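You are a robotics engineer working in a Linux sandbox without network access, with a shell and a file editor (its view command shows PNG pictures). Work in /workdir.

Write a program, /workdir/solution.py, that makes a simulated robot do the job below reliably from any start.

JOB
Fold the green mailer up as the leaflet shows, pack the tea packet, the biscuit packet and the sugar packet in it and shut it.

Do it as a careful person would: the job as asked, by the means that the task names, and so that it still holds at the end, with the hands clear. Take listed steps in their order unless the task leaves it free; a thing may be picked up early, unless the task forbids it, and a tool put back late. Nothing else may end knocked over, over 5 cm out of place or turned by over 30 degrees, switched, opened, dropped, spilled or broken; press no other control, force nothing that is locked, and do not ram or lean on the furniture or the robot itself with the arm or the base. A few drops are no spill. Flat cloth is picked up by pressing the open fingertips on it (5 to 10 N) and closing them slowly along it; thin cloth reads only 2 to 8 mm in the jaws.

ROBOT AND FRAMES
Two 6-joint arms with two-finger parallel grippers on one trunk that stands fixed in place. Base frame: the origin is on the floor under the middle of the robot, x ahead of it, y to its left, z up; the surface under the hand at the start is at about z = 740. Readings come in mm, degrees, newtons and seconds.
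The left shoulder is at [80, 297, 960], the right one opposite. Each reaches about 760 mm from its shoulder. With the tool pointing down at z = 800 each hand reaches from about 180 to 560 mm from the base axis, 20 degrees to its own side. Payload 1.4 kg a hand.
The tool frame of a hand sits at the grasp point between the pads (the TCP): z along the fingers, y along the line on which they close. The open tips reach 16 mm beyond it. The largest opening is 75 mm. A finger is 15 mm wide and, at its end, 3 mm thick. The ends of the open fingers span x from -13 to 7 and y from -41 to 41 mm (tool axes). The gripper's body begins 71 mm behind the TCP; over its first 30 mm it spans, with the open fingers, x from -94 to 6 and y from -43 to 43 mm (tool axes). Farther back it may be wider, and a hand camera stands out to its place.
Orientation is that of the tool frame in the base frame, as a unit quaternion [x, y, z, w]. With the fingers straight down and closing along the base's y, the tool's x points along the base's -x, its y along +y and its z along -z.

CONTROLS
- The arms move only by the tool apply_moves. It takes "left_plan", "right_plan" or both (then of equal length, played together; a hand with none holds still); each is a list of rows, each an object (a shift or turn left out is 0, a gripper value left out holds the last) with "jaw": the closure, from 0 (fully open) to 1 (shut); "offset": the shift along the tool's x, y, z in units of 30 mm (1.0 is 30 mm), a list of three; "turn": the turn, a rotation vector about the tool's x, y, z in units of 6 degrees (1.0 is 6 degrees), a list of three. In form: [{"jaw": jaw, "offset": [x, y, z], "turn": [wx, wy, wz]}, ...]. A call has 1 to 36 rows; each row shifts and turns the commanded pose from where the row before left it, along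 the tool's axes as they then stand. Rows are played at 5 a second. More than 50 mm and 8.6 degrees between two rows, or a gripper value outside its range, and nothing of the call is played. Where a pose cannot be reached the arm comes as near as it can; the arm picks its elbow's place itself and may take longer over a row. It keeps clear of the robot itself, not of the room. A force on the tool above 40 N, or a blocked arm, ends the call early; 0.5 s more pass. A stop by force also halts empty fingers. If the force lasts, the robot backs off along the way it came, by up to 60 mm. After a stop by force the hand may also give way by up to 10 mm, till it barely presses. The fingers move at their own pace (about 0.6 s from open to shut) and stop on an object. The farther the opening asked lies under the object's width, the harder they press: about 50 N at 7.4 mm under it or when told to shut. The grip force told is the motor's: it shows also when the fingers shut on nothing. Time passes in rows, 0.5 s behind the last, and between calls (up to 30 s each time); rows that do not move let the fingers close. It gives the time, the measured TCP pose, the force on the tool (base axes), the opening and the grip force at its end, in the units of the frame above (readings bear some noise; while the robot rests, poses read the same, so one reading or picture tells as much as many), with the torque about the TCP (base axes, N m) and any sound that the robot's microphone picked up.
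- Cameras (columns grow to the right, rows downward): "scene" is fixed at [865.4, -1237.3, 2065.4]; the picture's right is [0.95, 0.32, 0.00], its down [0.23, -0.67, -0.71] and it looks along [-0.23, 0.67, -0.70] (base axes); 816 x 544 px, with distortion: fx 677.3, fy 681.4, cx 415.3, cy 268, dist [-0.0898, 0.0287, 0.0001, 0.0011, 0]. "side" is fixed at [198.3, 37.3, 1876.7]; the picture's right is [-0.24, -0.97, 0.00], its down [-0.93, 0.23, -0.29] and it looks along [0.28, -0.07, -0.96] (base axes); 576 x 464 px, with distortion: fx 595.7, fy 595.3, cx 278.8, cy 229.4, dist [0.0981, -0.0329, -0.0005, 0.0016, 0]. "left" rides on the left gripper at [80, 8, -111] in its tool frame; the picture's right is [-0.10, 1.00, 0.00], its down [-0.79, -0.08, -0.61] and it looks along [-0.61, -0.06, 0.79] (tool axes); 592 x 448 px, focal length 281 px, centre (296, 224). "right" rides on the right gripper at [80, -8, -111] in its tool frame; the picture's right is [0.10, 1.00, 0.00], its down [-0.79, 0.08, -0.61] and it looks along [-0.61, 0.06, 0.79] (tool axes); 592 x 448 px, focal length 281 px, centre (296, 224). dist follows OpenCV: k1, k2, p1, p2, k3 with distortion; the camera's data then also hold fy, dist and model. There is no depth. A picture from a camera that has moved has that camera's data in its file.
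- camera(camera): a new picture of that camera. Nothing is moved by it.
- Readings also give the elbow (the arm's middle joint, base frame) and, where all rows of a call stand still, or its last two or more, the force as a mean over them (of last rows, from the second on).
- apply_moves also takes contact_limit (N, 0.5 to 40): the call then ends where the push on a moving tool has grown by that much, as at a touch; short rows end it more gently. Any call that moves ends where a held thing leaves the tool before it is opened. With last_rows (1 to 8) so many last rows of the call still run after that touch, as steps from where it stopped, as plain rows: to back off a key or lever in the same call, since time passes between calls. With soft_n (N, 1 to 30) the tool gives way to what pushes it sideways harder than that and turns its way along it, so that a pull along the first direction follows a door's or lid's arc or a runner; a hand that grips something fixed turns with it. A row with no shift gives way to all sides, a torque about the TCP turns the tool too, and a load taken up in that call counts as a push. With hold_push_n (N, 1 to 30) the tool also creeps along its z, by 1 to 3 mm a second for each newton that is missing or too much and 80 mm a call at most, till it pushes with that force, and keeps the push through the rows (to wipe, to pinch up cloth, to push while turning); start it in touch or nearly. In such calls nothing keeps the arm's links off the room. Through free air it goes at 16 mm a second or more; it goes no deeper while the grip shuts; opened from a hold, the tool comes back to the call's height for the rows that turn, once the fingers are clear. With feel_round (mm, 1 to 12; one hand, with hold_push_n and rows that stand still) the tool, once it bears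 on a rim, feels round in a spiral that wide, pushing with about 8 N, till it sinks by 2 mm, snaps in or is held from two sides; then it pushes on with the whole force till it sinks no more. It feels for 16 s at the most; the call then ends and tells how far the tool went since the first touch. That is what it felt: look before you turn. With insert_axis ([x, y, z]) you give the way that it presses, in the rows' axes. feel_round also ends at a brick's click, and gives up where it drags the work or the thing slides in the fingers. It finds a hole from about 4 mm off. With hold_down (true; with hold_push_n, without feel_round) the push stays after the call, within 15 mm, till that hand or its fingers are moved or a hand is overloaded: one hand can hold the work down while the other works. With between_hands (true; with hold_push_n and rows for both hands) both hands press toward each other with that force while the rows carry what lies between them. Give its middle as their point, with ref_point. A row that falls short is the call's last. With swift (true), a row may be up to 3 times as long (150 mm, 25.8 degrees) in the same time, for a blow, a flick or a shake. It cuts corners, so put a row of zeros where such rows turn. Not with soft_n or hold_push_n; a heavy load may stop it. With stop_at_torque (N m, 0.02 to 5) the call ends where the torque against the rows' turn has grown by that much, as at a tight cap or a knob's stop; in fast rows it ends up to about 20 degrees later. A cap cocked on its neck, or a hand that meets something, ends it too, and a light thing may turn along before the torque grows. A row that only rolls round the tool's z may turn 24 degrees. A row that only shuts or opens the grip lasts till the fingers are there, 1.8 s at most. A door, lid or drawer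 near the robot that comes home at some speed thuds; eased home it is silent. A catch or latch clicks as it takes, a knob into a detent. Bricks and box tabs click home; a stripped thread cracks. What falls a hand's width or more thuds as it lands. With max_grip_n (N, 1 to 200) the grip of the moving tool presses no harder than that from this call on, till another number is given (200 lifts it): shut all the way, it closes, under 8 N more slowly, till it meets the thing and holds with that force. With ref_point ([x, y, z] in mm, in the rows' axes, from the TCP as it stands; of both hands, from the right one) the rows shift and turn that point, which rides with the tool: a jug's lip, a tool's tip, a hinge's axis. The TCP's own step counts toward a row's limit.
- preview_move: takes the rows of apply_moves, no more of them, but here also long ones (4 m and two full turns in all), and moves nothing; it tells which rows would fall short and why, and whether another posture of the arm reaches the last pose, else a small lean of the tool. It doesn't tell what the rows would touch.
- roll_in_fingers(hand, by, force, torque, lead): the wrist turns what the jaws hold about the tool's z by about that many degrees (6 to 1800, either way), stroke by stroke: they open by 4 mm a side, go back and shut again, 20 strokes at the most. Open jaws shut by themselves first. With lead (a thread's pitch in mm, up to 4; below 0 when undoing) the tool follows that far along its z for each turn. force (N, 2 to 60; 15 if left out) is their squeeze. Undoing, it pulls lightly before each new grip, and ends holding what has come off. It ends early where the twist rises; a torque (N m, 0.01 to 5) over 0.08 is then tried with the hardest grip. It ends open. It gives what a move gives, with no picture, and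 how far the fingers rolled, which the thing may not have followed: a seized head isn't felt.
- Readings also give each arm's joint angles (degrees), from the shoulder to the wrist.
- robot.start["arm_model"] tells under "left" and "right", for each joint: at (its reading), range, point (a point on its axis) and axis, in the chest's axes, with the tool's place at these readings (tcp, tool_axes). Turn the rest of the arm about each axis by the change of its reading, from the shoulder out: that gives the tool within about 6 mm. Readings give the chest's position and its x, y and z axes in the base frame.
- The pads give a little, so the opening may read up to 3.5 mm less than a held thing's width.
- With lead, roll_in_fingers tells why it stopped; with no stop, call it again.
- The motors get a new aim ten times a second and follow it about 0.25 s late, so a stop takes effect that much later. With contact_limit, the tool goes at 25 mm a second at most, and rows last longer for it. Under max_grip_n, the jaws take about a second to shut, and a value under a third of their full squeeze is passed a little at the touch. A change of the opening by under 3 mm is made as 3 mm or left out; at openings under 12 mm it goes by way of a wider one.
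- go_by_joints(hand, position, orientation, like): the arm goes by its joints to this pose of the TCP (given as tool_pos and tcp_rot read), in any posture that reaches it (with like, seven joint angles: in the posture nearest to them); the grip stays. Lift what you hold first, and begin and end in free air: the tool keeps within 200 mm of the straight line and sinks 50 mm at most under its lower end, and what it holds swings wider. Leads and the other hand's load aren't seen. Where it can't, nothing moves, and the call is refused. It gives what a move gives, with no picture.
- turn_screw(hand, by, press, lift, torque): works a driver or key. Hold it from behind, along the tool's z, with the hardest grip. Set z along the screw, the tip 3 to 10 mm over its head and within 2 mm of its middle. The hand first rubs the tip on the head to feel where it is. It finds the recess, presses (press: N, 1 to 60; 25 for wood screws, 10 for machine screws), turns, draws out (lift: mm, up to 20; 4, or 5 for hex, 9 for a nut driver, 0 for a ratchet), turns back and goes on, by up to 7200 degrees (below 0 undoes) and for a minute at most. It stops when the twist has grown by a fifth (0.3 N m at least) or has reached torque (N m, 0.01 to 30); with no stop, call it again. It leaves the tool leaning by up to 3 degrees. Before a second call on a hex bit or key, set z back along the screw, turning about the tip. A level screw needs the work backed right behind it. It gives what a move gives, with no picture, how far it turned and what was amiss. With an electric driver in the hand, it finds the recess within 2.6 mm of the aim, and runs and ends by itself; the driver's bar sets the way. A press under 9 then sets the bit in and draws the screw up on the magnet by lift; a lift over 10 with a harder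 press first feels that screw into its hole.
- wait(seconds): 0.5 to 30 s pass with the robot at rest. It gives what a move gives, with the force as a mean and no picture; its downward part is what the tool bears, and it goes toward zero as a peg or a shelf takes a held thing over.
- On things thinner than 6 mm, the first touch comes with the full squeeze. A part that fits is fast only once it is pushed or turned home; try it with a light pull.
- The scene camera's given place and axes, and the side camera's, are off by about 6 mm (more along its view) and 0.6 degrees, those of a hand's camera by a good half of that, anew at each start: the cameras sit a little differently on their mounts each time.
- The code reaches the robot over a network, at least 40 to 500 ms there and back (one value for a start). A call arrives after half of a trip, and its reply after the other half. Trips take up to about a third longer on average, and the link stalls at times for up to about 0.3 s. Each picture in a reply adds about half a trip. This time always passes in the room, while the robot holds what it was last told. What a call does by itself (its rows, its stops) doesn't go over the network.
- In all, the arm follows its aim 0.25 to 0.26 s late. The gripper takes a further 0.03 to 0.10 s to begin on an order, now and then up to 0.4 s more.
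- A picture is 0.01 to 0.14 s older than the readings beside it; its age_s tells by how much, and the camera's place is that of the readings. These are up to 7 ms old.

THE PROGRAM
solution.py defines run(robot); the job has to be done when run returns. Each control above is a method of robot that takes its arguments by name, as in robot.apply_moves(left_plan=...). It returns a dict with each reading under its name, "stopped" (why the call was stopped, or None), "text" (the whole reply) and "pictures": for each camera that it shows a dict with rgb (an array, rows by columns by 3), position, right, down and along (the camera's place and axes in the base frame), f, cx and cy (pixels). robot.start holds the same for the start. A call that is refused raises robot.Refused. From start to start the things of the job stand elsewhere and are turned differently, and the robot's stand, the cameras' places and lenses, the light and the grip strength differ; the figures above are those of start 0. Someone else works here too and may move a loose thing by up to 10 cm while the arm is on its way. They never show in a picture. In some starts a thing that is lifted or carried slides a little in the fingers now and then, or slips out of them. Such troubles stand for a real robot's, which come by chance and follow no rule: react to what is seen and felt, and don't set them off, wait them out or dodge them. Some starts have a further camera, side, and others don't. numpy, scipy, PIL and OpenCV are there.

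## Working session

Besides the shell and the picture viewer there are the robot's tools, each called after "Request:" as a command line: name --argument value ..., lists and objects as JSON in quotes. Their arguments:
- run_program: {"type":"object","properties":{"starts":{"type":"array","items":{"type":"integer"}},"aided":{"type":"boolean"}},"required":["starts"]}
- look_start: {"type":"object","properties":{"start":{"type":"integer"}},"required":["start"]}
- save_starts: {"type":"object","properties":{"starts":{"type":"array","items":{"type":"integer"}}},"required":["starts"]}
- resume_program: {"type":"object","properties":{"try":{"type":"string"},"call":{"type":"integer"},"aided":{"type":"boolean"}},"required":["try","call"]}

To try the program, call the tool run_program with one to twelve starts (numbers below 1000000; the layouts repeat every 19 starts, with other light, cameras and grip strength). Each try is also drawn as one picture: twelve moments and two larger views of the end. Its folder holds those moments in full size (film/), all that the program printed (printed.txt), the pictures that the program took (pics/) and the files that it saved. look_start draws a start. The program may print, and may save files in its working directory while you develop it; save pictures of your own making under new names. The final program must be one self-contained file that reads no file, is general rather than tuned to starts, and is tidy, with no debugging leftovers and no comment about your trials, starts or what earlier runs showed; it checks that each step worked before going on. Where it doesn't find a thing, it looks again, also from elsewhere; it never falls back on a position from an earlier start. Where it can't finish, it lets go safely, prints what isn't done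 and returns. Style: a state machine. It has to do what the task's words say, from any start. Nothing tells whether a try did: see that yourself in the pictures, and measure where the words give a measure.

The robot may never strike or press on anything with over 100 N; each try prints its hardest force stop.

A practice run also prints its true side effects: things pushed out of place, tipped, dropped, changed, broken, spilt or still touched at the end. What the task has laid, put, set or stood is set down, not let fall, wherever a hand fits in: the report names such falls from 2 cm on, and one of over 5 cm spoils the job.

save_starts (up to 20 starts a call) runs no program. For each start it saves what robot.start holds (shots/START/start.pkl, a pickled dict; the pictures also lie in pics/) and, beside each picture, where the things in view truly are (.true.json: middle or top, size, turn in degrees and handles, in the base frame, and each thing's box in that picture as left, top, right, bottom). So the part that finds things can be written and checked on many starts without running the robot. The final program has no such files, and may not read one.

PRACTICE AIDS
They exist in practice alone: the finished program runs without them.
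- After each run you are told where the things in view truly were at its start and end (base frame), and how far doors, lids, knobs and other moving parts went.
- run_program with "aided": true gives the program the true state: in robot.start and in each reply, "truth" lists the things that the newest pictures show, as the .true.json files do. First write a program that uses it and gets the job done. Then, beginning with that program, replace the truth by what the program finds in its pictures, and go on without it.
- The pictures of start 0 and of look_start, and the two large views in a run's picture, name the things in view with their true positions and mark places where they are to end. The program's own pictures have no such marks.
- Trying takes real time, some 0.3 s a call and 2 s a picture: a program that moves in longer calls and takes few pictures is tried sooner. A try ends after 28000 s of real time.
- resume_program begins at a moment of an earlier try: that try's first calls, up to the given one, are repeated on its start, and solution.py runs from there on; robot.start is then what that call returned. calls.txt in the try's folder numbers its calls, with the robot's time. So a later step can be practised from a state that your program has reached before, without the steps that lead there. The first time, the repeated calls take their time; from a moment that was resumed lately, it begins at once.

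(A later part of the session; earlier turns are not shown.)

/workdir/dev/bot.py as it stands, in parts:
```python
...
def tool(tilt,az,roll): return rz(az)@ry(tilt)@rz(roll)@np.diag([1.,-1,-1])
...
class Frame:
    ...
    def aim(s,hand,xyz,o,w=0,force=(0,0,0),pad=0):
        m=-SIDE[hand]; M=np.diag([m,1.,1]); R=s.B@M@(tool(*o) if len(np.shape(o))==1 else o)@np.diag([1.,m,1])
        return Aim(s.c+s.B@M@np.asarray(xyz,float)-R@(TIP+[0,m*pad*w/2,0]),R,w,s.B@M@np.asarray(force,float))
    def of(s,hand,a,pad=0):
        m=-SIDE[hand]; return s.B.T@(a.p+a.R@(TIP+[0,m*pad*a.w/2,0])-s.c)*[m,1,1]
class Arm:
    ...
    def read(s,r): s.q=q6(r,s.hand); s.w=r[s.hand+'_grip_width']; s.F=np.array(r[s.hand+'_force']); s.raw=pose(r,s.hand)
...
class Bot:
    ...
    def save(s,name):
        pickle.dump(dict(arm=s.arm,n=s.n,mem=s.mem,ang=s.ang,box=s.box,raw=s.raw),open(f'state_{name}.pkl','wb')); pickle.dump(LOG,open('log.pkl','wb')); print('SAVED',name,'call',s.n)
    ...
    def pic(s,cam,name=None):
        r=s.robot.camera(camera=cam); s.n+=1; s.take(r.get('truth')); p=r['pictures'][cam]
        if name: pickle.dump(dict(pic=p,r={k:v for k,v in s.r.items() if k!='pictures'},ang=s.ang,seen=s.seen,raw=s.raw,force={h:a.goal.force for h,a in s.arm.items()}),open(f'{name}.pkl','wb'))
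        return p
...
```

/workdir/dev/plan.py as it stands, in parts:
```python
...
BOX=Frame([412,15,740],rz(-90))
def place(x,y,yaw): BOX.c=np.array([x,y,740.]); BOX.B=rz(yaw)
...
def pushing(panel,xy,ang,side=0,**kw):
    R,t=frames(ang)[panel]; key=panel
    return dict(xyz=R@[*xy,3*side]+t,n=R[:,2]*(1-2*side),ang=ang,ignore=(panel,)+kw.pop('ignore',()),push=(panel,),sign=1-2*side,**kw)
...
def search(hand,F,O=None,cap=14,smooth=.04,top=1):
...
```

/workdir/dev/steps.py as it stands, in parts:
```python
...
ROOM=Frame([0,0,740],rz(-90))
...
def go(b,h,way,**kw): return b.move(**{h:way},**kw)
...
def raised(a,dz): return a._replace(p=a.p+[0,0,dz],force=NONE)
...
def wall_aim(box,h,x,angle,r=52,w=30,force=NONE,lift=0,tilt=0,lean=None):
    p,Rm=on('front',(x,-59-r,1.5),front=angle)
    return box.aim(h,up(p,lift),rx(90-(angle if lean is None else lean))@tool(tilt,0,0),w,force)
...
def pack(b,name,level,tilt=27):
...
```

```bash
cd /workdir; cat dev/kin.py dev/model.py dev/geo.py dev/plan.py dev/dry.py dev/d.py dev/out.sh dev/mont.py; cat solution.py
```

```text
import numpy as np
from scipy.spatial.transform import Rotation as Rot
SIDE={'left':1,'right':-1}
UPPER,FORE,FORE_OFF,WRIST,TOOL_Z,TOOL_X=264.0,252.3,np.radians(13.75),73.9,166.4,44.0
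LO=np.array([-148,-88,2,-88,2,-118.]);HI=np.array([173,118,175,88,178,118.])
def unit(v): v=np.asarray(v,float); return v/np.linalg.norm(v)
def rotv(v): return Rot.from_rotvec(v).as_matrix()
def rx(d): return rotv([np.radians(d),0,0])
def ry(d): return rotv([0,np.radians(d),0])
def rz(d): return rotv([0,0,np.radians(d)])
def fk(hand,q,links=False):
    s=SIDE[hand]
    A=rz(-s*q[0]); p=np.array([60.,300.*s,960.])+A@[20,0,0]; pts=[p]
    B=A@ry(q[1]); p=p+B@[0,0,UPPER]; pts.append(p)
    B=B@ry(q[2]); p=p+B@[-FORE*np.sin(FORE_OFF),0,FORE*np.cos(FORE_OFF)]; pts.append(p)
    B=B@ry(q[3]); p=p+B@[0,0,WRIST]; pts.append(p)
    R=B@rx(-s*(q[4]-90))@rz(-s*q[5]); p=p+R@[TOOL_X,0,TOOL_Z]
    return (p,R,pts,B) if links else (p,R)
def ik(hand,p,R):
    s=SIDE[hand]
    W=p-R@[TOOL_X,0,TOOL_Z]-[60.,300.*s,960.]
    az=np.arctan2(W[1],W[0]); M=rotv([0,0,-az])@R; z=M[:,2]
    phi=np.arctan2(z[0],z[2])%(2*np.pi); b=-np.arcsin(np.clip(z[1],-1,1))
    N=(rotv([0,phi,0])@rotv([b,0,0])).T@M; roll=np.arctan2(N[1,0],N[0,0])
    r=np.hypot(W[0],W[1])-20-WRIST*np.sin(phi); h=W[2]-WRIST*np.cos(phi)
    c=(r*r+h*h-UPPER**2-FORE**2)/(2*UPPER*FORE)
    e=np.arccos(np.clip(c,-1,1))
    q2=np.arctan2(r,h)-np.arctan2(FORE*np.sin(e),UPPER+FORE*np.cos(e)); q4=e+FORE_OFF
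    q=np.degrees([-s*az,q2,q4,phi-q2-q4,np.pi/2-s*b,-s*roll])
    margin=min((q-LO).min(),(HI-q).min(),np.degrees(e)-15 if c<1 else -15-100*(c-1))
    return q,margin
def q6(r,hand): return np.delete(np.array(r[hand+'_joint angles'],float),2)
def pose(r,hand): return np.array(r[hand+'_tool_pos'],float),Rot.from_quat(r[hand+'_tcp_rot']).as_matrix()
def jac(hand,q,tp=(0,0,0)):
    p,R=fk(hand,q); P=p+R@np.asarray(tp,float); J=np.zeros((6,6))
    for j in range(6):
        d=np.array(q,float); d[j]+=1e-3; p2,R2=fk(hand,d)
        J[:3,j]=(p2+R2@np.asarray(tp,float)-P)/np.radians(1e-3)/1000; J[3:,j]=Rot.from_matrix(R2@R.T).as_rotvec()/np.radians(1e-3)
    return J
import numpy as np, cv2
from kin import *
TABLE=740.0; CARD=3.0
def _panels():
    def full(half): return half+[(-x,y) for x,y in half[::-1]]
    P={'base':(None,None,None,full([(93.3,-59),(93.3,59)])),
       'front':('base',(0,-59),(-1,0),full([(90,-131),(90,-59)])),
       'back':('base',(0,59),(1,0),full([(90,59),(90,132)])),
       'lid':('back',(0,132),(1,0),full([(82,132),(82,246.5)])),
       'tuck':('lid',(0,246.5),(1,0),full([(77,246.5),(77,294),(75.5,301.5),(71,308),(64.5,312.5),(57,314)]))}
    for s,n in ((1,'R'),(-1,'L')):
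        def m(pts): return [(s*x,y) for x,y in pts][::s]
        ax=(0,-s)
        P['outer'+n]=('base',(s*93.3,0),ax,m([(93.3,-60),(166.5,-60),(166.5,60),(93.3,60)]))
        P['top'+n]=('outer'+n,(s*166.5,0),ax,m([(166.5,-56),(173,-56),(173,56),(166.5,56)]))
        P['inner'+n]=('top'+n,(s*173,0),ax,m([(173,-56),(245,-53.5),(245,53.5),(173,56)]))
        P['fear'+n]=('front',(s*90,0),ax,m([(90,-129),(119.5,-128),(144,-114.5),(144,-68),(139,-63),(90,-62.5)]))
        P['bear'+n]=('back',(s*90,0),ax,m([(90,62.5),(139,63),(144,68),(144,114.5),(119.5,128),(90,129)]))
        P['wing'+n]=('lid',(s*82,0),ax,m([(82,135),(92,137),(101,140.5),(112,146.5),(122,154),(131,163.5),(146,183),(146,217.5),(82,240)]))
    return P
PANELS=_panels()
def frames(angles):
    F={'base':(np.eye(3),np.zeros(3))}
    for n,(par,piv,ax,_) in PANELS.items():
        if par:
            R0,t0=F[par]; a=angles.get(n,0.0)
            if a==0: F[n]=(R0,t0); continue
            R=cv2.Rodrigues(np.radians(a)*np.array([*ax,0.]))[0]; c=np.array([*piv,CARD/2])
            F[n]=(R0@R,R0@(c-R@c)+t0)
    return F
def proj(cam,P):
    P=np.asarray(P,float); d=P-np.asarray(cam['position'])
    x=d@np.asarray(cam['right']);y=d@np.asarray(cam['down']);z=np.maximum(d@np.asarray(cam['along']),1e-3)
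    x=x/z;y=y/z
    if cam.get('dist') is not None:
        k1,k2,p1,p2,k3=cam['dist']; r2=np.minimum(x*x+y*y,1.0); g=1+k1*r2+k2*r2*r2+k3*r2**3
        x,y=x*g+2*p1*x*y+p2*(r2+2*x*x), y*g+p1*(r2+2*y*y)+2*p2*x*y
    return np.stack([cam['f']*x+cam['cx'],cam.get('fy',cam['f'])*y+cam['cy']],-1)
def inside(poly,pts,margin=0.0):
    poly=np.asarray(poly,float); e=np.roll(poly,-1,0)-poly; n=np.stack([e[:,1],-e[:,0]],1)/np.linalg.norm(e,axis=1)[:,None]
    return ((pts@n.T-(poly*n).sum(1))<margin).all(-1)
def outline(step=4.0):
    pts,nor,own=[],[],[]
    for n,(_,_,_,poly) in PANELS.items():
        poly=np.array(poly,float)
        for a,b in zip(poly,np.roll(poly,-1,0)):
            L=np.linalg.norm(b-a); k=max(1,int(L/step)); out=np.array([b[1]-a[1],a[0]-b[0]])/L
            for u in (np.arange(k)+.5)/k: pts.append(a+(b-a)*u); nor.append(out); own.append(n)
    pts,nor,own=np.array(pts),np.array(nor),np.array(own)
    cover=lambda d:np.any([inside(p[3],pts+d*nor) for p in PANELS.values()],0)
    return pts,nor,own,~cover(0.4),~cover(0.4)&~cover(2)&~cover(5)
def sample(img,uv): return cv2.remap(img,uv[...,0].astype(np.float32),uv[...,1].astype(np.float32),cv2.INTER_LINEAR,borderMode=cv2.BORDER_REPLICATE)
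PTS,NOR,OWN,CUT,FREE=outline()
def fit_flat(cam,c,B,reach=(14,8,4,3,2,2),prior=(30,30,30,.1,.1,.2)):
    im=cv2.GaussianBlur(cam['rgb'].astype(np.float32),(0,0),0.7); G=im[...,1]-im[...,0]; S=im.sum(2)+30; h,w=G.shape
    P=np.c_[PTS[FREE],np.full(FREE.sum(),CARD)]; N=np.c_[NOR[FREE],np.zeros(FREE.sum())]
    x=np.zeros(6); W=lambda x,P:(P@rotv(x[3:]).T+x[:3])@B.T+c
    for r in reach:
        uv=proj(cam,W(x,P)); t=proj(cam,W(x,P+np.cross([0,0,1],N)))-uv; n=np.stack([t[:,1],-t[:,0]],1); n/=np.linalg.norm(n,axis=1)[:,None]+1e-9
        n*=np.sign(((proj(cam,W(x,P+N))-uv)*n).sum(1))[:,None]
        s=np.arange(-r-3,r+3.01,.5); L=uv[:,None]+s[None,:,None]*n[:,None]
        g=sample(G,L); b=sample(S,L); d=(g[:,4:-8]-g[:,8:-4]); 
        ok=(g[:,:-12]/b[:,:-12]>0.07)&(g[:,12:]/b[:,12:]<0.04)&(b[:,12:]>0.9*b[:,:-12])
        k=np.argmax(d*ok,1).clip(1,d.shape[1]-2); i=np.arange(len(k)); good=ok[i,k]&(uv>3).all(1)&(uv<[w-4,h-4]).all(1)
        den=d[i,k-1]-2*d[i,k]+d[i,k+1]; off=s[6:-6][k]+.5*np.clip(.5*(d[i,k-1]-d[i,k+1])/np.minimum(den,-1e-6),-1,1)
        T=uv+off[:,None]*n
        for _ in range(3):
            u0=proj(cam,W(x,P)); e=((u0-T)*n).sum(1)
            J=np.stack([((proj(cam,W(x+np.eye(6)[j]*st,P))-u0)*n).sum(1)/st for j,st in enumerate([.1]*3+[1e-3]*3)],1)
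            wt=good/(1+(e/(r/4))**2)/0.7**2; Pr=np.diag(1/np.array(prior,float)**2)
            x=x-np.linalg.solve(J.T@(J*wt[:,None])+Pr,J.T@(wt*e)+Pr@x)
    return c+B@x[:3],B@rotv(x[3:]),int((good&(abs(e)<1.2)).sum()),float(np.median(abs(e[good]))) if good.any() else 9,x
import numpy as np, cv2
from scipy.spatial import cKDTree, ConvexHull
from kin import *
from model import PANELS, frames, CARD
from PIL import Image, ImageDraw
# hand as convex pieces in tool frame
SEC=[(16,-4.5,6.5,2),(-11,-28,6.5,6.5),(-32,-48,6.5,14),(-52,-92,6.5,22),(-62,-92,6.5,22)]
def boxv(x,y,z): return np.array([[a,b,c] for a in x for b in y for c in z],float)
def cyl(c,ax,r,h0,h1):
    ax=np.array(ax,float); u=np.cross(ax,[.3,.5,.8]); u/=np.linalg.norm(u); v=np.cross(ax,u)
    return np.array([np.array(c)+ax*h+r*(u*np.cos(t)+v*np.sin(t)) for h in (h0,h1) for t in np.arange(12)*np.pi/6])
def pieces(hand,w):
    out=[]
    for s in (1,-1):
        for i,(a,b) in enumerate(zip(SEC,SEC[1:])):
            out.append((f'f{"+-"[s<0]}{i}',np.vstack([boxv((q[1],q[2]),(s*w/2,s*(w/2+q[3])),(q[0],)) for q in (a,b)])))
    out.append(('body',boxv((-94,6),(-45,45),(-60,-101))))
    out.append(('motor',cyl((-44,0,0),(0,0,1),30,-195,-101)))
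    y=8*SIDE[hand]; A=ry(-37.6)
    out.append(('cam',boxv((-21,21),(-21,21),(-23,2))@A.T+[80,y,-111]))
    out.append(('stalk',boxv((-15,85),(y-10,y+10),(-140,-125))))
    return out
_c={}
def cloud(hand,w,step=3.0):
    k=(hand,round(w),step)
    if k not in _c:
        P=[];N=[]
        for n,v in pieces(hand,w):
            st=step if n[0]=='f' else 2.5*step
            for t in ConvexHull(v).simplices:
                a,b,c=v[t]; m=int(max(np.linalg.norm(b-a),np.linalg.norm(c-a),np.linalg.norm(c-b))/st)+1
                p=np.array([a+(b-a)*i/m+(c-a)*j/m for i in range(m+1) for j in range(m+1-i)]); P.append(p); N+=[n]*len(p)
        P=np.vstack(P); _,i=np.unique(np.round(P/(step/2)),axis=0,return_index=True); _c[k]=(P[i],np.array(N)[i])
    return _c[k]
def arm_pieces(hand,pose):
    q,m=ik(hand,*pose); p,R,pts,B=fk(hand,q,True)
    return [('j5',cyl(pts[3],B[:,0],33,-100,30)),('j4',cyl(pts[2],B[:,1],32,-38,38)),('l4',cyl(pts[2],B[:,2],28,0,74)),('fore',cyl(pts[1],unit(pts[2]-pts[1]),28,0,252))]
def world(hand,pose,w,arm=True):
    P,N=cloud(hand,w); P=P@pose[1].T+pose[0]
    if arm:
        for n,v in arm_pieces(hand,pose):
            v=np.vstack([v[:12]+(v[12:]-v[:12])*u for u in np.linspace(0,1,12)]); P=np.vstack([P,v]); N=np.r_[N,[n]*len(v)]
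    return P,N
def hands(pl,wl,pr,wr):
    A,NA=world('left',pl,wl); B,NB=world('right',pr,wr); d,i=cKDTree(A).query(B); k=d.argmin(); return round(d[k],1),str(NA[i[k]]),str(NB[k])
def polydist(poly,p):
    poly=np.asarray(poly,float); e=np.roll(poly,-1,0)-poly; d=p[:,None]-poly[None]
    u=np.clip((d*e).sum(-1)/(e*e).sum(-1),0,1); dist=np.linalg.norm(d-u[...,None]*e,axis=-1).min(1)
    ins=((e[:,0]*d[...,1]-e[:,1]*d[...,0])>=0).all(1); return np.where(ins,-dist,dist)
def card(hand,pose,w,fr,angles,lim=8):
    P,N=world(hand,pose,w); Q=(P-fr[0])@fr[1]; out={}
    if Q[:,2].min()<lim: out['table']=(round(Q[:,2].min(),1),str(N[Q[:,2].argmin()]))
    for n,(R,t) in frames(angles).items():
        L=(Q-t)@R; dz=np.abs(L[:,2]-CARD/2)-CARD/2; m=dz<lim
        if not m.any(): continue
        dp=polydist(PANELS[n][3],L[m,:2]); d=np.where((dp<0)|(dz[m]<0),np.maximum(dp,dz[m]),np.hypot(dp,dz[m])); k=d.argmin()
        if d[k]<lim: out[n]=(round(d[k],1),str(N[m][k]))
    return out
def draw(fr,angles,hs,views=((200,25),(270,5),(180,89)),size=440,span=520,centre=(0,0,70)):
    polys=[]
    for n,(R,t) in frames(angles).items():
        v=np.c_[np.array(PANELS[n][3],float),np.full(len(PANELS[n][3]),1.5)]; polys.append(((v@R.T+t)@fr[1].T+fr[0],(70,170,100),True))
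    for hand,pose,w in hs:
        for n,v in [(n,v@pose[1].T+pose[0]) for n,v in pieces(hand,w)]+arm_pieces(hand,pose):
            for t in ConvexHull(v).simplices: polys.append((v[t],(200,120,110) if hand=='left' else (110,130,210),False))
    W=Image.new('RGB',(size*len(views),size),'white'); c=fr[0]+fr[1]@np.array(centre,float)
    for i,(az,el) in enumerate(views):
        e=rz(az)@ry(-el)@[1,0,0]; r=rz(az)@[0,1,0]; u=np.cross(e,r); Z=np.full((size,size),-1e9); I=np.full((size,size,3),245,np.uint8); yy,xx=np.mgrid[:size,:size]
        for v,col,edge in polys:
            s=np.stack([(v-c)@r,-(v-c)@u,(v-c)@e],1)*size/span+[size/2,size/2,0]; n=np.cross(s[1]-s[0],s[2]-s[0]); n/=np.linalg.norm(n)+1e-9
            x0,y0=np.clip(s[:,:2].min(0).astype(int)-1,0,size); x1,y1=np.clip(s[:,:2].max(0).astype(int)+2,0,size)
            if x1<=x0 or y1<=y0: continue
            m=np.zeros((y1-y0,x1-x0),np.uint8); pp=np.round(s[:,:2]-[x0,y0]).astype(np.int32); cv2.fillConvexPoly(m,pp,1)
            if edge: cv2.polylines(m,[pp],True,2)
            z=np.clip(s[0,2]-(n[0]*(xx[y0:y1,x0:x1]-s[0,0])+n[1]*(yy[y0:y1,x0:x1]-s[0,1]))/(n[2] if abs(n[2])>1e-3 else 1e-3),s[:,2].min(),s[:,2].max())
            k=(m>0)&(z>Z[y0:y1,x0:x1]); Z[y0:y1,x0:x1][k]=z[k]; I[y0:y1,x0:x1][k]=np.array(col)*(.55+.45*abs(n@unit([.4,-.5,.75]))); I[y0:y1,x0:x1][k&(m==2)]=20
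        W.paste(Image.fromarray(I),(size*i,0))
    return W
def stack(ims,out='/workdir/tmp/a.png',cols=1):
    w,h=ims[0].size; W=Image.new('RGB',(w*cols,h*((len(ims)+cols-1)//cols)))
    for i,im in enumerate(ims): W.paste(im,(i%cols*w,i//cols*h))
    W.save(out)
import numpy as np, itertools
from scipy.ndimage import distance_transform_edt
from bot import *
import geo
from geo import draw,stack
from model import PANELS,frames,CARD,inside
BOX=Frame([412,15,740],rz(-90))
def place(x,y,yaw): BOX.c=np.array([x,y,740.]); BOX.B=rz(yaw)
G0=np.array([-330,-300,-12.]); GS=3.0; GN=(220,220,110)
def grid(angles,ignore=(),hand='right'):
    if hand=='left': angles=mirror(angles); ignore=mirror({k:0 for k in ignore})
    occ=np.ones(GN,bool)
    for n,(R,t) in frames(angles).items():
        if n in ignore: continue
        poly=np.array(PANELS[n][3],float); lo,hi=poly.min(0),poly.max(0)
        p=np.stack(np.meshgrid(np.arange(lo[0],hi[0]+.1,2),np.arange(lo[1],hi[1]+.1,2)),-1).reshape(-1,2); p=p[inside(poly,p,.1)]
        i=np.round((np.c_[p,np.full(len(p),1.5)]@R.T+t-G0)/GS).astype(int); i=i[((i>=0)&(i<GN)).all(1)]; occ[tuple(i.T)]=False
    return (distance_transform_edt(occ)*GS-2).astype(np.float32)
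def sparse(hand,w):
    P,N=geo.cloud(hand,w); d=np.linalg.norm(P[:,[0,2]]-TIP[[0,2]],axis=1); out=[]
    for lo,hi,st in ((0,35,3.5),(35,999,8)):
        Q=P[(d>=lo)&(d<hi)]; _,i=np.unique(np.round(Q/st),axis=0,return_index=True); out.append(Q[i])
    return np.vstack(out)
def mirror(angles): return {(k[:-1]+{'L':'R','R':'L'}[k[-1]] if k[-1] in 'LR' else k):v for k,v in angles.items()}
def aim(hand,f,o):
    w=f.get('w',0); pad=f.get('pad',0); p=np.array(f['xyz'],float)
    if 'n' in f: p=p-np.array(f['n'])*clearance(o,w,pad,f['n'])
    return BOX.aim(hand,p,o,w,pad=pad)
def pushing(panel,xy,ang,side=0,**kw):
    R,t=frames(ang)[panel]; key=panel
    return dict(xyz=R@[*xy,3*side]+t,n=R[:,2]*(1-2*side),ang=ang,ignore=(panel,)+kw.pop('ignore',()),push=(panel,),sign=1-2*side,**kw)
def score(hand,f,O):
    """f: xyz,w,pad,ang,ignore,other(Aim),free(mm from tip that may touch). Returns slack per orientation and its parts."""
    box=BOX; w=f.get('w',0); P=sparse(hand,w); D=grid(f.get('ang',{}),f.get('ignore',()),hand); m=-SIDE[hand]; pad=f.get('pad',0)
    d=np.linalg.norm(P[:,[0,2]]-TIP[[0,2]],axis=1); use=d>f.get('free',16)
    if pad: use|=(P[:,1]*m*pad<0)&f.get('other_finger',True); d=np.where(P[:,1]*m*pad<0,np.maximum(d,40),d) if f.get('other_finger',True) else d
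    near=P[(d<90)&(d>12)]; nw=1/np.clip(d[(d<90)&(d>12)]/60,.25,1); FR=frames(f.get('ang',{}))
    P=P[use]; wt=1/np.clip(d[use]/60,.25,1); oth='left' if hand=='right' else 'right'
    tree=geo.cKDTree(geo.world(oth,f['other'][:2],f['other'].w)[0]) if f.get('other') is not None else None
    out=np.full((len(O),5),-99.); Q=np.zeros((len(O),6))
    for i,o in enumerate(O):
        a=aim(hand,f,o); q,mg=ik(hand,a.p,a.R); out[i,0]=mg; Q[i]=q
        if mg<2: continue
        W=P@a.R.T+a.p; L=(W-box.c)@box.B; out[i,1]=(L[:,2]*wt).min()
        if out[i,1]<-2: continue
        g=np.clip(np.round((L-G0)/GS).astype(int),0,np.array(GN)-1); out[i,2]=(D[tuple(g.T)]*wt).min()
        for n in f.get('push',()):
            R,t=FR[n]; K=((near@a.R.T+a.p-box.c)@box.B*[m,1,1]-t)@R; k=inside(PANELS[n][3],K[:,:2],1.0)
            if k.any(): out[i,2]=min(out[i,2],((1.5+f.get('sign',1)*(1.5-K[k,2])-1.0)*nw[k]).min())
        if out[i,2]<-4: continue
        _,_,pts,B=fk(hand,q,True); ctr=np.array([pts[3],pts[2],(pts[2]+pts[3])/2,pts[3]-35*B[:,0],pts[3]-70*B[:,0]]+[pts[2]+(pts[1]-pts[2])*u for u in (.25,.5)])
        g=np.clip(np.round(((ctr-box.c)@box.B-G0)/GS).astype(int),0,np.array(GN)-1); out[i,2]=min(out[i,2],D[tuple(g.T)].min()-40)
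        A=np.vstack([W[::7],ctr]); r=np.r_[np.zeros(len(W[::7])),np.full(len(ctr),38)]
        board=np.maximum(A[:,0]-150,A[:,2]-890)-r; leaf=np.maximum(np.maximum(585+(A[:,2]-740)*.55-A[:,0],A[:,1]+115),A[:,2]-1010)-r
        out[i,3]=min(board.min(),leaf.min(),(A[:,2]-740-r)[-7:].min()); out[i,4]=(tree.query(A,distance_upper_bound=120)[0].clip(0,120)-r).min() if tree else 120
    slack=np.min([out[:,0]*.8,out[:,1]*1.2,out[:,2],out[:,3]*.5,(out[:,4]-25)*.5],0)
    return slack,out,Q
def orients(tilts=range(0,71,10),azs=range(-120,121,15),rolls=range(-180,180,15)):
    return [(t,a,r) for t in tilts for a in (azs if t else [0]) for r in rolls]
def search(hand,F,O=None,cap=14,smooth=.04,top=1):
    O=O or orients(); S=[]
    for f in F:
        Of=f.get('O',O); s,out,Q=score(hand,f,Of); k=np.argsort(-s)[:700]; k=k[s[k]>min(-3,s.max()-2)]
        S.append(([Of[i] for i in k],s[k],out[k],Q[k],Rot.from_matrix([tool(*Of[i]) for i in k]).as_quat()))
    cost=lambda s:np.maximum(cap-s,0)**2/cap-.01*np.minimum(s,30)
    C=cost(S[0][1]); back=[]
    for a,b in zip(S,S[1:]):
        d=2*np.degrees(np.arccos(np.clip(np.abs(a[4]@b[4].T),0,1))); T=C[:,None]+smooth*d+smooth*d*d/20+100*(np.abs(a[3][:,None]-b[3][None]).max(-1)>60); back.append(T.argmin(0)); C=T.min(0)+cost(b[1])
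    res=[]
    for j in np.argsort(C)[:top]:
        idx=[j]
        for bk in back[::-1]: idx.append(bk[idx[-1]])
        idx=idx[::-1]; res.append([s[0][i] for s,i in zip(S,idx)])
        for f,s,i in zip(F,S,idx): print(np.round(f['xyz']),s[0][i],'slack %.0f'%s[1][i],'joint,table,card,room,other',s[2][i].round(0),'best %.0f'%s[1].max())
        print()
    return res[0]
def check(hand,F,O):
    for f,o in zip(F,O):
        s,out,Q=score(hand,f,[o]); print(np.round(f['xyz']),o,'slack %.0f'%s[0],out[0].round(0),Q[0].round(0))
def show(hand,F,O,views=((200,25),(270,8)),cols=2,**kw):
    oth='left' if hand=='right' else 'right'; ims=[]
    for f,o in zip(F,O):
        a=aim(hand,f,o); hs=[(hand,a[:2],a.w)]
        if f.get('other') is not None: hs.append((oth,f['other'][:2],f['other'].w))
        ims.append(draw((BOX.c,BOX.B),mirror(f.get('ang',{})) if hand=='left' else f.get('ang',{}),hs,views=views,size=400,**kw))
    stack(ims,cols=cols)

def fixed(hand,F,O,top=3,rows=None):
    S=np.array([score(hand,f,O)[0] for f in F]); m=(S if rows is None else S[rows]).min(0)+.02*S.clip(-5,25).mean(0)
    for k in np.argsort(-m)[:top]: print(O[k],S[:,k].round(0))
    return O[int(np.argmax(m))]
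import sys,io,contextlib,pickle
from bot import *
import bot,geo
bot.DRY.append(1)
def coarse(h,a):
    P,N=geo.world(h,(a.p,a.R),round(a.w/15)*15); return P[::5],N[::5]
class Dry(Bot):
    def __init__(s,x,y,yaw,verbose=False):
        class Rb: start=pickle.load(open('/workdir/shots/12/start.pkl','rb'))
        Bot.__init__(s,Rb); s.box=Frame([x,y,740],rz(yaw)); s.raw=''; s.verbose=verbose; s.log=[]; s.r={'stopped':None,'text':''}; s.snaps=[]
    def save(s,n): pass
    def pic(s,*a): pass
    def wait(s,t=0): pass
    def angles(s): pass
    def check(s,rows,paths,tag):
        res=dict(joint=99,board=99,leaf=99,hands=99,dp=0); n=len(next(iter(rows.values())))
        for k in sorted(set(list(range(0,n,3))+[n-1])):
            cur={h:rows[h][k] if h in rows else s.arm[h].sent for h in SIDE}; W={h:coarse(h,cur[h]) for h in SIDE}
            for h in rows:
                P=W[h][0]; res['joint']=min(res['joint'],ik(h,cur[h].p,cur[h].R)[1])
                res['board']=min(res['board'],np.maximum(P[:,0]-153,P[:,2]-872).min()); res['leaf']=min(res['leaf'],np.maximum(np.maximum(590+(P[:,2]-740).clip(0)*.55-P[:,0],P[:,1]+115),P[:,2]-1010).min())
            res['hands']=min(res['hands'],geo.cKDTree(W['left'][0]).query(W['right'][0],distance_upper_bound=99)[0].min())
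        for k in range(0,max(map(len,paths.values())),2):
            cur={h:paths[h][min(k,len(paths[h])-1)] if h in paths else s.arm[h].goal for h in SIDE}; W={h:coarse(h,cur[h]) for h in SIDE}
            res['hands']=min(res['hands'],geo.cKDTree(W['left'][0]).query(W['right'][0],distance_upper_bound=99)[0].min())
        for h in rows:
            a=s.arm[h]; a.sent=rows[h][-1]; a.q=a.plan(a.goal)[0]; a.w=a.goal.w; a.raw=fk(h,a.q); res['dp']=max(res['dp'],np.linalg.norm(a.sent.p-a.raw[0]))
            res['joint']=min([res['joint']]+[ik(h,p.p,p.R)[1] for p in paths[h]])
        s.log.append((tag or sys._getframe(2).f_code.co_name+':'+str(sys._getframe(2).f_lineno),res)); s.snaps.append((tag,{h:s.arm[h].goal for h in SIDE}))
        return True
    def worst(s,start=1):
        out=''
        for k in ('joint','board','leaf','hands','dp'):
            i=start+int(np.argmin([r[k]*(-1 if k=='dp' else 1) for _,r in s.log[start:]])); out+=f'{k} {s.log[i][1][k]:.0f}@{i}{s.log[i][0]}  '
        return out
def quiet(f,*a,**k):
    with contextlib.redirect_stdout(io.StringIO()): return f(*a,**k)
import sys; sys.path.insert(0,'/workdir/dev')
from dry import *
import steps
from steps import *
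for pl in eval(sys.argv[1]):
    b=Dry(*pl); print(pl); b.ang={'topL':0,'topR':0,'front':87,'back':82,'bearR':-25,'bearL':-25}
    for f in sys.argv[2:]:
        n=len(b.log); quiet(lambda:eval(f,dict(vars(steps),b=b))); print(' ',f,b.worst(max(n,1)))
#!/bin/bash
cut -c1-${W:-230} $(ls -d /workdir/runs/* | tail -1)/printed.txt | head -${1:-60}
import sys,pickle,glob,os,numpy as np
from PIL import Image,ImageDraw
def mont(run,names,cols=3,out='/workdir/tmp/a.png',sc=1.0):
    ims=[]
    for n in names:
        n,*crop=n.split(':')
        f=f'{run}/{n}.pkl'
        im=Image.fromarray(pickle.load(open(f,'rb'))['pic']['rgb']) if os.path.exists(f) else Image.open(glob.glob(f'{run}/pics/{n}*.png')[0])
        if crop: im=im.crop(tuple(map(int,crop[0].split(','))))
        k=min(592*sc/im.width,448*sc/im.height); im=im.resize((int(im.width*k),int(im.height*k)),Image.BICUBIC)
        ImageDraw.Draw(im).text((4,4),n,fill=(255,0,0),font_size=16); ims.append(im)
    w,h=int(592*sc),int(448*sc); cols=min(cols,len(ims))
    W=Image.new('RGB',(w*cols,h*((len(ims)+cols-1)//cols)))
    for i,im in enumerate(ims): W.paste(im,(i%cols*w,i//cols*h))
    W.save(out)
if __name__=='__main__':
    run=sys.argv[1]; run=sorted(glob.glob('/workdir/runs/*'))[-1] if run=='.' else glob.glob(f'/workdir/runs/{run}*')[0]
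    mont(run,sys.argv[2:],cols=int(os.environ.get('C',3)),sc=float(os.environ.get('S',1)))
import sys; sys.path.insert(0,'/workdir/dev')
from steps import *
def run(robot):
    b=Bot(robot,('059','sl'))
    side(b,R,False); b.save('sr')
```

```bash
cd /workdir; cat >> dev/steps.py <<'EOF'
def rest(b,h): go(b,h,[raised(b.arm[h].goal,max(0,140-b.box.of(h,b.arm[h].goal)[2])),ROOM.aim(h,(290,330,190),(15,0,-60))],step=40,turn=8)
EOF
python3 - <<'EOF'
import re
s=open('/workdir/dev/d.py').read()
s=s.replace("b.ang={","b.mem.update(sugar=(np.array([403,-396,748.]),180,(72,38,16)),biscuit=(np.array([468,452,748.]),0,(88,48,16)),tea=(np.array([303,476,748.]),45,(92,54,17))); b.ang={")
open('/workdir/dev/d.py','w').write(s)
EOF
python3 dev/d.py "[(411,-2,-88)]" "rest(b,L)" "rest(b,R)" "pack(b,'tea',3)" "pack(b,'biscuit',20)" "rest(b,L)" "pack(b,'sugar',36)"
cat > solution.py <<'EOF'
import sys; sys.path.insert(0,'/workdir/dev')
from steps import *
def run(robot):
    b=Bot(robot,('061','sr'))
    rest(b,R); b.pic('scene','p0')
    pack(b,'tea',3); b.pic('side','p1'); pack(b,'biscuit',20); b.pic('side','p2'); rest(b,L); pack(b,'sugar',36); rest(b,R); b.pic('side','p3'); b.pic('scene','p4'); b.save('p')
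EOF
```

```text
(411, -2, -88)Traceback (most recent call last):
  File "/workdir/dev/d.py", line 8, in <module>
    n=len(b.log); quiet(lambda:eval(f,dict(vars(steps),b=b))); print(' ',f,b.worst(max(n,1)))
                                                                           ~~~~~~~^^^^^^^^^^
  File "/workdir/dev/dry.py", line 34, in worst
    i=start+int(np.argmin([r[k]*(-1 if k=='dp' else 1) for _,r in s.log[start:]])); out+=f'{k} {s.log[i][1][k]:.0f}@{i}{s.log[i][0]}  '
                ~~~~~~~~~^^^^^^^^^^^^^^^^^^^^^^^^^^^^^^^^^^^^^^^^^^^^^^^^^^^^^^^^
    return _wrapfunc(a, 'argmin', axis=axis, out=out, **kwds)
    return _wrapit(obj, method, *args, **kwds)
    result = getattr(arr, method)(*args, **kwds)
ValueError: attempt to get argmin of an empty sequence
```

```bash
cd /workdir; python3 dev/d.py "[(411,-2,-88)]" "(rest(b,L),rest(b,R))" "pack(b,'tea',3)" "pack(b,'biscuit',20)" "rest(b,L)" "pack(b,'sugar',36)"
```

```text
(411, -2, -88)
  (rest(b,L),rest(b,R)) joint 15@1go:9  board 99@1go:9  leaf 99@1go:9  hands 99@1go:9  dp 2@1go:9  
  pack(b,'tea',3) joint 19@2go:9  board 16@4down  leaf 99@2go:9  hands 99@2go:9  dp 16@7set  
  pack(b,'biscuit',20) joint 44@17out  board 67@14over  leaf 99@10go:9  hands 99@10go:9  dp 15@15set  
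  rest(b,L) joint 18@18go:9  board 80@18go:9  leaf 99@18go:9  hands 99@18go:9  dp 2@18go:9  
  pack(b,'sugar',36) joint 20@19go:9  board 77@26out  leaf 99@19go:9  hands 99@19go:9  dp 15@24set  
```

Request:
resume_program --try "061_start12" --call 270 --aided true

```text
start 12: the program ran to its end; ended at 660 s after 59 calls; force stops 0; side effects: none; picture: runs/062_start12/film.png
truly, at the start (base frame, mm): green mailer middle [408.0, 50.0, 741.0], turned -90.0 degrees; tea packet middle [303.0, 476.0, 748.0], turned 45.0 degrees; green mailer inside top [412.0, 50.0, 743.0], turned -90.0 degrees; biscuit packet middle [433.0, 354.0, 748.0], turned -27.0 degrees; sugar packet middle [297.0, -202.0, 748.0], turned -116.0 degrees; green mailer right front ear middle [314.0, -67.0, 741.0], turned to -0.0 degrees (shut 90.0, open 0.0); green mailer front wall middle [313.0, 49.0, 741.0], turned to -0.0 degrees (shut 90.0, open 0.0); green mailer right outer wall middle [408.0, -80.0, 741.0], turned to -0.0 degrees (shut 90.0, open 0.0); green mailer left inner wall middle [407.0, 259.0, 741.0], turned to 0.0 degrees (shut 90.0, open 0.0); green mailer right wall top middle [408.0, -120.0, 741.0], turned to 0.0 degrees (shut 90.0, open 0.0); green mailer left wall top middle [407.0, 220.0, 741.0], turned to 0.0 degrees (shut 90.0, open 0.0); green mailer left front ear middle [313.0, 166.0, 741.0], turned to -0.0 degrees (shut 90.0, open 0.0); green mailer right inner wall middle [408.0, -159.0, 741.0], turned to 0.0 degrees (shut 90.0, open 0.0); green mailer left outer wall middle [407.0, 180.0, 741.0], turned to -0.0 degrees (shut 90.0, open 0.0); green mailer right back ear middle [502.0, -66.0, 741.0], turned to 0.0 degrees (shut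 90.0, open 0.0); green mailer back wall middle [503.0, 50.0, 741.0], turned to -0.0 degrees (shut 90.0, open 0.0)
truly, at the end (base frame, mm): green mailer middle [412.0, -5.0, 741.0], turned -88.0 degrees; tea packet middle [416.0, -1.0, 751.0], turned 0.0 degrees; green mailer inside top [416.0, -4.0, 743.0], turned -88.0 degrees; biscuit packet middle [420.0, -3.0, 768.0], turned 0.0 degrees; sugar packet middle [413.0, -5.0, 784.0], turned -177.0 degrees; green mailer left lid wing middle [479.0, 107.0, 871.0], turned to -1.2 degrees (shut 90.0, open 0.0); green mailer right lid wing middle [485.0, -112.0, 871.0], turned to 0.1 degrees (shut 90.0, open 0.0); green mailer right wall top middle [415.0, -95.0, 815.0], turned to 89.5 degrees (shut 90.0, open 0.0); green mailer left wall top middle [410.0, 86.0, 815.0], turned to 78.1 degrees (shut 90.0, open 0.0); green mailer right outer wall middle [415.0, -98.0, 778.0], turned to 89.6 degrees (shut 90.0, open 0.0); green mailer left front ear middle [377.0, 85.0, 777.0], turned to 89.5 degrees (shut 90.0, open 0.0); green mailer left outer wall middle [410.0, 89.0, 778.0], turned to 89.7 degrees (shut 90.0, open 0.0); green mailer right inner wall middle [415.0, -91.0, 779.0], turned to 90.0 degrees (shut 90.0, open 0.0); green mailer left inner wall middle [410.0, 82.0, 780.0], turned to 101.2 degrees (shut 90.0, open 0.0); green mailer right back ear middle [447.0, -94.0, 777.0], turned to 89.5 degrees (shut 90.0, open 0.0); green mailer front wall middle [353.0, -6.0, 778.0], turned to 89.6 degrees (shut 90.0, open 0.0)
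truly, parts that move: green mailer right front ear turns from 90 (shut) to 0 (open) degrees: -0 at the start, -0 to 90 on the way, 89.5 at the end; green mailer front wall turns from 90 (shut) to 0 (open) degrees: -0 at the start, -0 to 90.4 on the way, 89.6 at the end; green mailer right outer wall turns from 90 (shut) to 0 (open) degrees: -0 at the start, -0 to 90.3 on the way, 89.6 at the end; green mailer left inner wall turns from 90 (shut) to 0 (open) degrees: 0 at the start, 0 to 101.2 on the way, 101.2 at the end; green mailer right wall top turns from 90 (shut) to 0 (open) degrees: 0 at the start, 0 to 99.5 on the way, 89.5 at the end; green mailer left wall top turns from 90 (shut) to 0 (open) degrees: 0 at the start, 0 to 79.8 on the way, 78.1 at the end; green mailer left front ear turns from 90 (shut) to 0 (open) degrees: -0 at the start, -0 to 89.9 on the way, 89.5 at the end; green mailer right inner wall turns from 90 (shut) to 0 (open) degrees: 0 at the start, 0 to 109.5 on the way, 90 at the end
   settle l [-2.3 -0.4 -1.8]
276 down l at[482.1 -91.9   5.4] e[ 0.7 -0.6 -0.2] F[-1.5  0.2  5.6] w74 | [411.0, -2.0, 741.0] -88.0 0 outerR=90 innerL?=101 topR=90 back=90
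52.9
280 over l at[-2.   1.9 94.3] e[-2.  -1.1 -3.3] F[ 3.5 -2.  -0.4] w53 | [411.0, -2.0, 741.0] -88.0 0 
   settle l [-1.  -2.1 -3.3]
   settle l [ 1.3  0.3 -2.3]
   settle l [-2.   1.3 -5.3]
284 set l at[-1.6  1.4  9.1] e[-1.6 -1.6  1.4] F[ 1.  -0.2  5.9] w53 | [411.0, -2.0, 741.0] -88.0 0 
(array([417.,  -3., 751.]), 2.0, [92.0, 54.0, 17.0])
288 out l at[231.2 -59.9 156.4] e[-1.8  1.   0.8] F[-1.9  2.3  1.1] w64 | [412.0, -5.0, 741.0] -88.0 0 
   settle l [ 0.2 -1.2 -2.6]
   settle l [-0.6 -0.3 -2.3]
   settle l [-1.3  0.3 -2.5]
295 down l at[453.9  72.    5.2] e[-0.9  0.1 -0.4] F[ 0.9 -1.5  4.7] w67 | [412.0, -5.0, 741.0] -88.0 0 
47.8
299 over l at[-1.3  3.2 92.3] e[-1.3  0.2 -5.3] F[ 3.4 -3.1 -0.1] w48 | [412.0, -5.0, 741.0] -88.0 0 
   settle l [ 0.2 -1.3 -5.3]
   settle l [ 0.4 -1.4 -4.5]
   settle l [-1.9  0.9 -6.4]
303 set l at[-2.8  5.6 31.7] e[-2.8  2.6  7. ] F[ 0.4 -0.5  7.5] w48 | [412.0, -5.0, 741.0] -88.0 0 
(array([420.,  -6., 768.]), 2.0, [88.0, 48.0, 16.0])
307 out l at[228.  -58.6 154.4] e[-2.   1.4 -1.2] F[-2.3  3.   0.3] w58 | [412.0, -5.0, 741.0] -88.0 0 
   settle r [-3.4  0.1 -1.1]
   settle r [-4.2  1.2 -2.4]
314 down r at[389.  -25.2   4.7] e[-1.4 -2.5 -0.9] F[ 0.2 -1.2  1.9] w58 | [412.0, -5.0, 741.0] -88.0 0 
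37.5
318 over r at[-1.9 -0.3 96.5] e[-1.9 -3.3 -1.2] F[ 3.7 -2.2 -0.6] w38 | [412.0, -5.0, 741.0] -88.0 0 
   settle r [-3.4  1.8 -1.2]
   settle r [-0.4 -1.7 -1.2]
   settle r [-0.5 -2.6 -1.3]
322 set r at[-1.2  0.9 41.5] e[-1.2 -2.1  0.9] F[-0.3 -0.7  3.8] w38 | [412.0, -5.0, 741.0] -88.0 0 
(array([413.,  -5., 784.]), -177.0, [72.0, 38.0, 16.0])
326 out r at[233.9 -61.5 155.9] e[ 3.9 -1.5  0.3] F[-1.2  2.4  1.1] w48 | [412.0, -5.0, 741.0] -88.0 0 
SAVED p call 329
```

```bash
cd /workdir; C=2 python3 dev/mont.py . p1:170,60,430,260 p2:170,60,430,260 p3:170,60,430,260 p4:330,130,630,360; W=200 dev/out.sh 8
```

```text
   settle l [-2.3 -0.4 -1.8]
276 down l at[482.1 -91.9   5.4] e[ 0.7 -0.6 -0.2] F[-1.5  0.2  5.6] w74 | [411.0, -2.0, 741.0] -88.0 0 outerR=90 innerL?=101 topR=90 back=90
52.9
280 over l at[-2.   1.9 94.3] e[-2.  -1.1 -3.3] F[ 3.5 -2.  -0.4] w53 | [411.0, -2.0, 741.0] -88.0 0 
   settle l [-1.  -2.1 -3.3]
   settle l [ 1.3  0.3 -2.3]
   settle l [-2.   1.3 -5.3]
284 set l at[-1.6  1.4  9.1] e[-1.6 -1.6  1.4] F[ 1.  -0.2  5.9] w53 | [411.0, -2.0, 741.0] -88.0 0 
```

View /workdir/tmp/a.png

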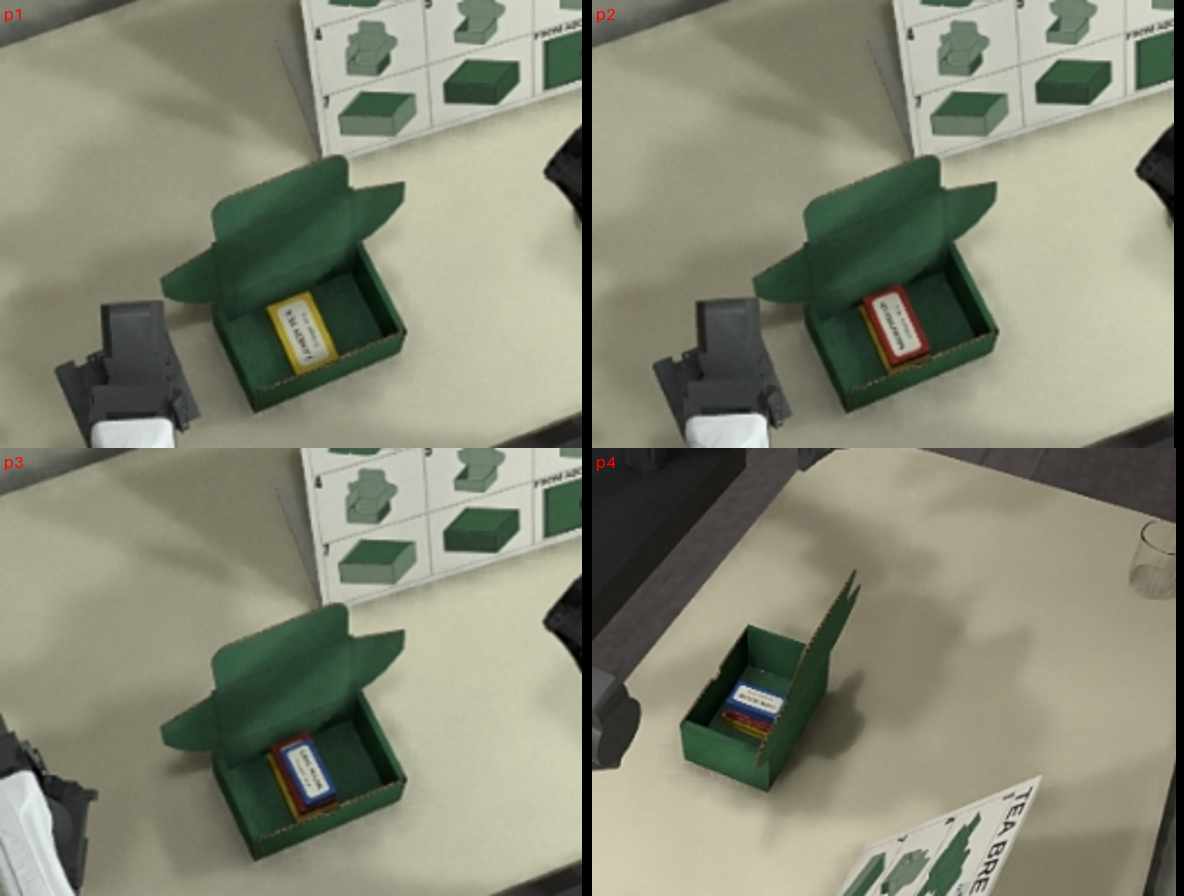

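```bash
cd /workdir; cat > tmp/w1.py <<'EOF'
import sys; sys.path.insert(0,'/workdir/dev')
from plan import *
from steps import wall_aim
place(405,0,-90)
BUILT=dict(front=89,back=88,**{k+s:90 for k in ('fear','bear','outer','top','inner') for s in 'LR'})
hold=wall_aim(BOX,'left',45,89,lean=90,r=42,tilt=36,w=0)
F=[]
for t,lid,w in ((0,5,0),(25,8,0),(50,5,20),(75,0,50),(100,-3,66),(125,-5,60),(145,-5,42),(162,-5,24)):
    F.append(pushing('wingR',(82+48,132+58),dict(BUILT,lid=lid,wingR=t),w=w,pad=0 if w==0 else 1,other=hold))
for pad in (1,-1):
  for f in F:
    if f['w']: f['pad']=pad
  print('pad',pad)
  O=[(t,a,r) for t in (40,50,60,70,80,90) for a in (-30,-15,0,15,30) for r in ((-30,-15,0,15,30) if pad==1 else (150,165,180,-165,-150))]
  search('right',F,O)
print(tool(70,0,0)[:,1],tool(70,0,180)[:,1])
EOF
python3 tmp/w1.py
```

```text
pad 1
[130.  60. 132.] (50, 15, -15) slack 11 joint,table,card,room,other [ 14. 128.  11. 120.  82.] best 11
[126.  37. 130.] (50, 15, -15) slack 16 joint,table,card,room,other [ 20. 126.  16. 144.  82.] best 23
[114.  23. 131.] (50, 15, -15) slack 14 joint,table,card,room,other [ 23. 124.  14. 148.  82.] best 27
[ 96.  18. 134.] (50, 0, -15) slack 14 joint,table,card,room,other [ 39. 125.  14. 179.  82.] best 28
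[ 75.  19. 136.] (50, -15, -15) slack 14 joint,table,card,room,other [ 46. 126.  14. 168.  82.] best 28
[ 56.  29. 137.] (50, -30, -15) slack 16 joint,table,card,room,other [ 58. 127.  16. 174.  82.] best 20
[ 44.  40. 136.] (40, -30, -30) slack -3 joint,table,card,room,other [ 65. 153.  -3. 172.  79.] best -3
[ 37.  52. 134.] (40, -30, -30) slack -62 joint,table,card,room,other [ 66. 154. -15. -99. -99.] best -62

pad -1
[130.  60. 132.] (50, 15, 180) slack 10 joint,table,card,room,other [ 16. 105.  10.  76.  82.] best 11
[126.  37. 130.] (50, 15, 165) slack 19 joint,table,card,room,other [ 23. 101.  28. 111.  82.] best 22
[114.  23. 131.] (50, 15, 165) slack 21 joint,table,card,room,other [ 26.  97.  21. 114.  82.] best 22
[ 96.  18. 134.] (50, 15, 165) slack 13 joint,table,card,room,other [ 27.  94.  13. 108.  82.] best 19
[ 75.  19. 136.] (50, 15, 165) slack 19 joint,table,card,room,other [ 24.  94.  20. 103.  82.] best 20
[ 56.  29. 137.] (50, 15, 165) slack -62 joint,table,card,room,other [ 20.  96. -55. -99. -99.] best -62
[ 44.  40. 136.] (50, 15, 165) slack -62 joint,table,card,room,other [ 18.  98. -54. -99. -99.] best -62
[ 37.  52. 134.] (50, 15, 165) slack -62 joint,table,card,room,other [ 16. 100. -39. -99. -99.] best -62

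[ 0. -1.  0.] [ 0.  1. -0.]
```

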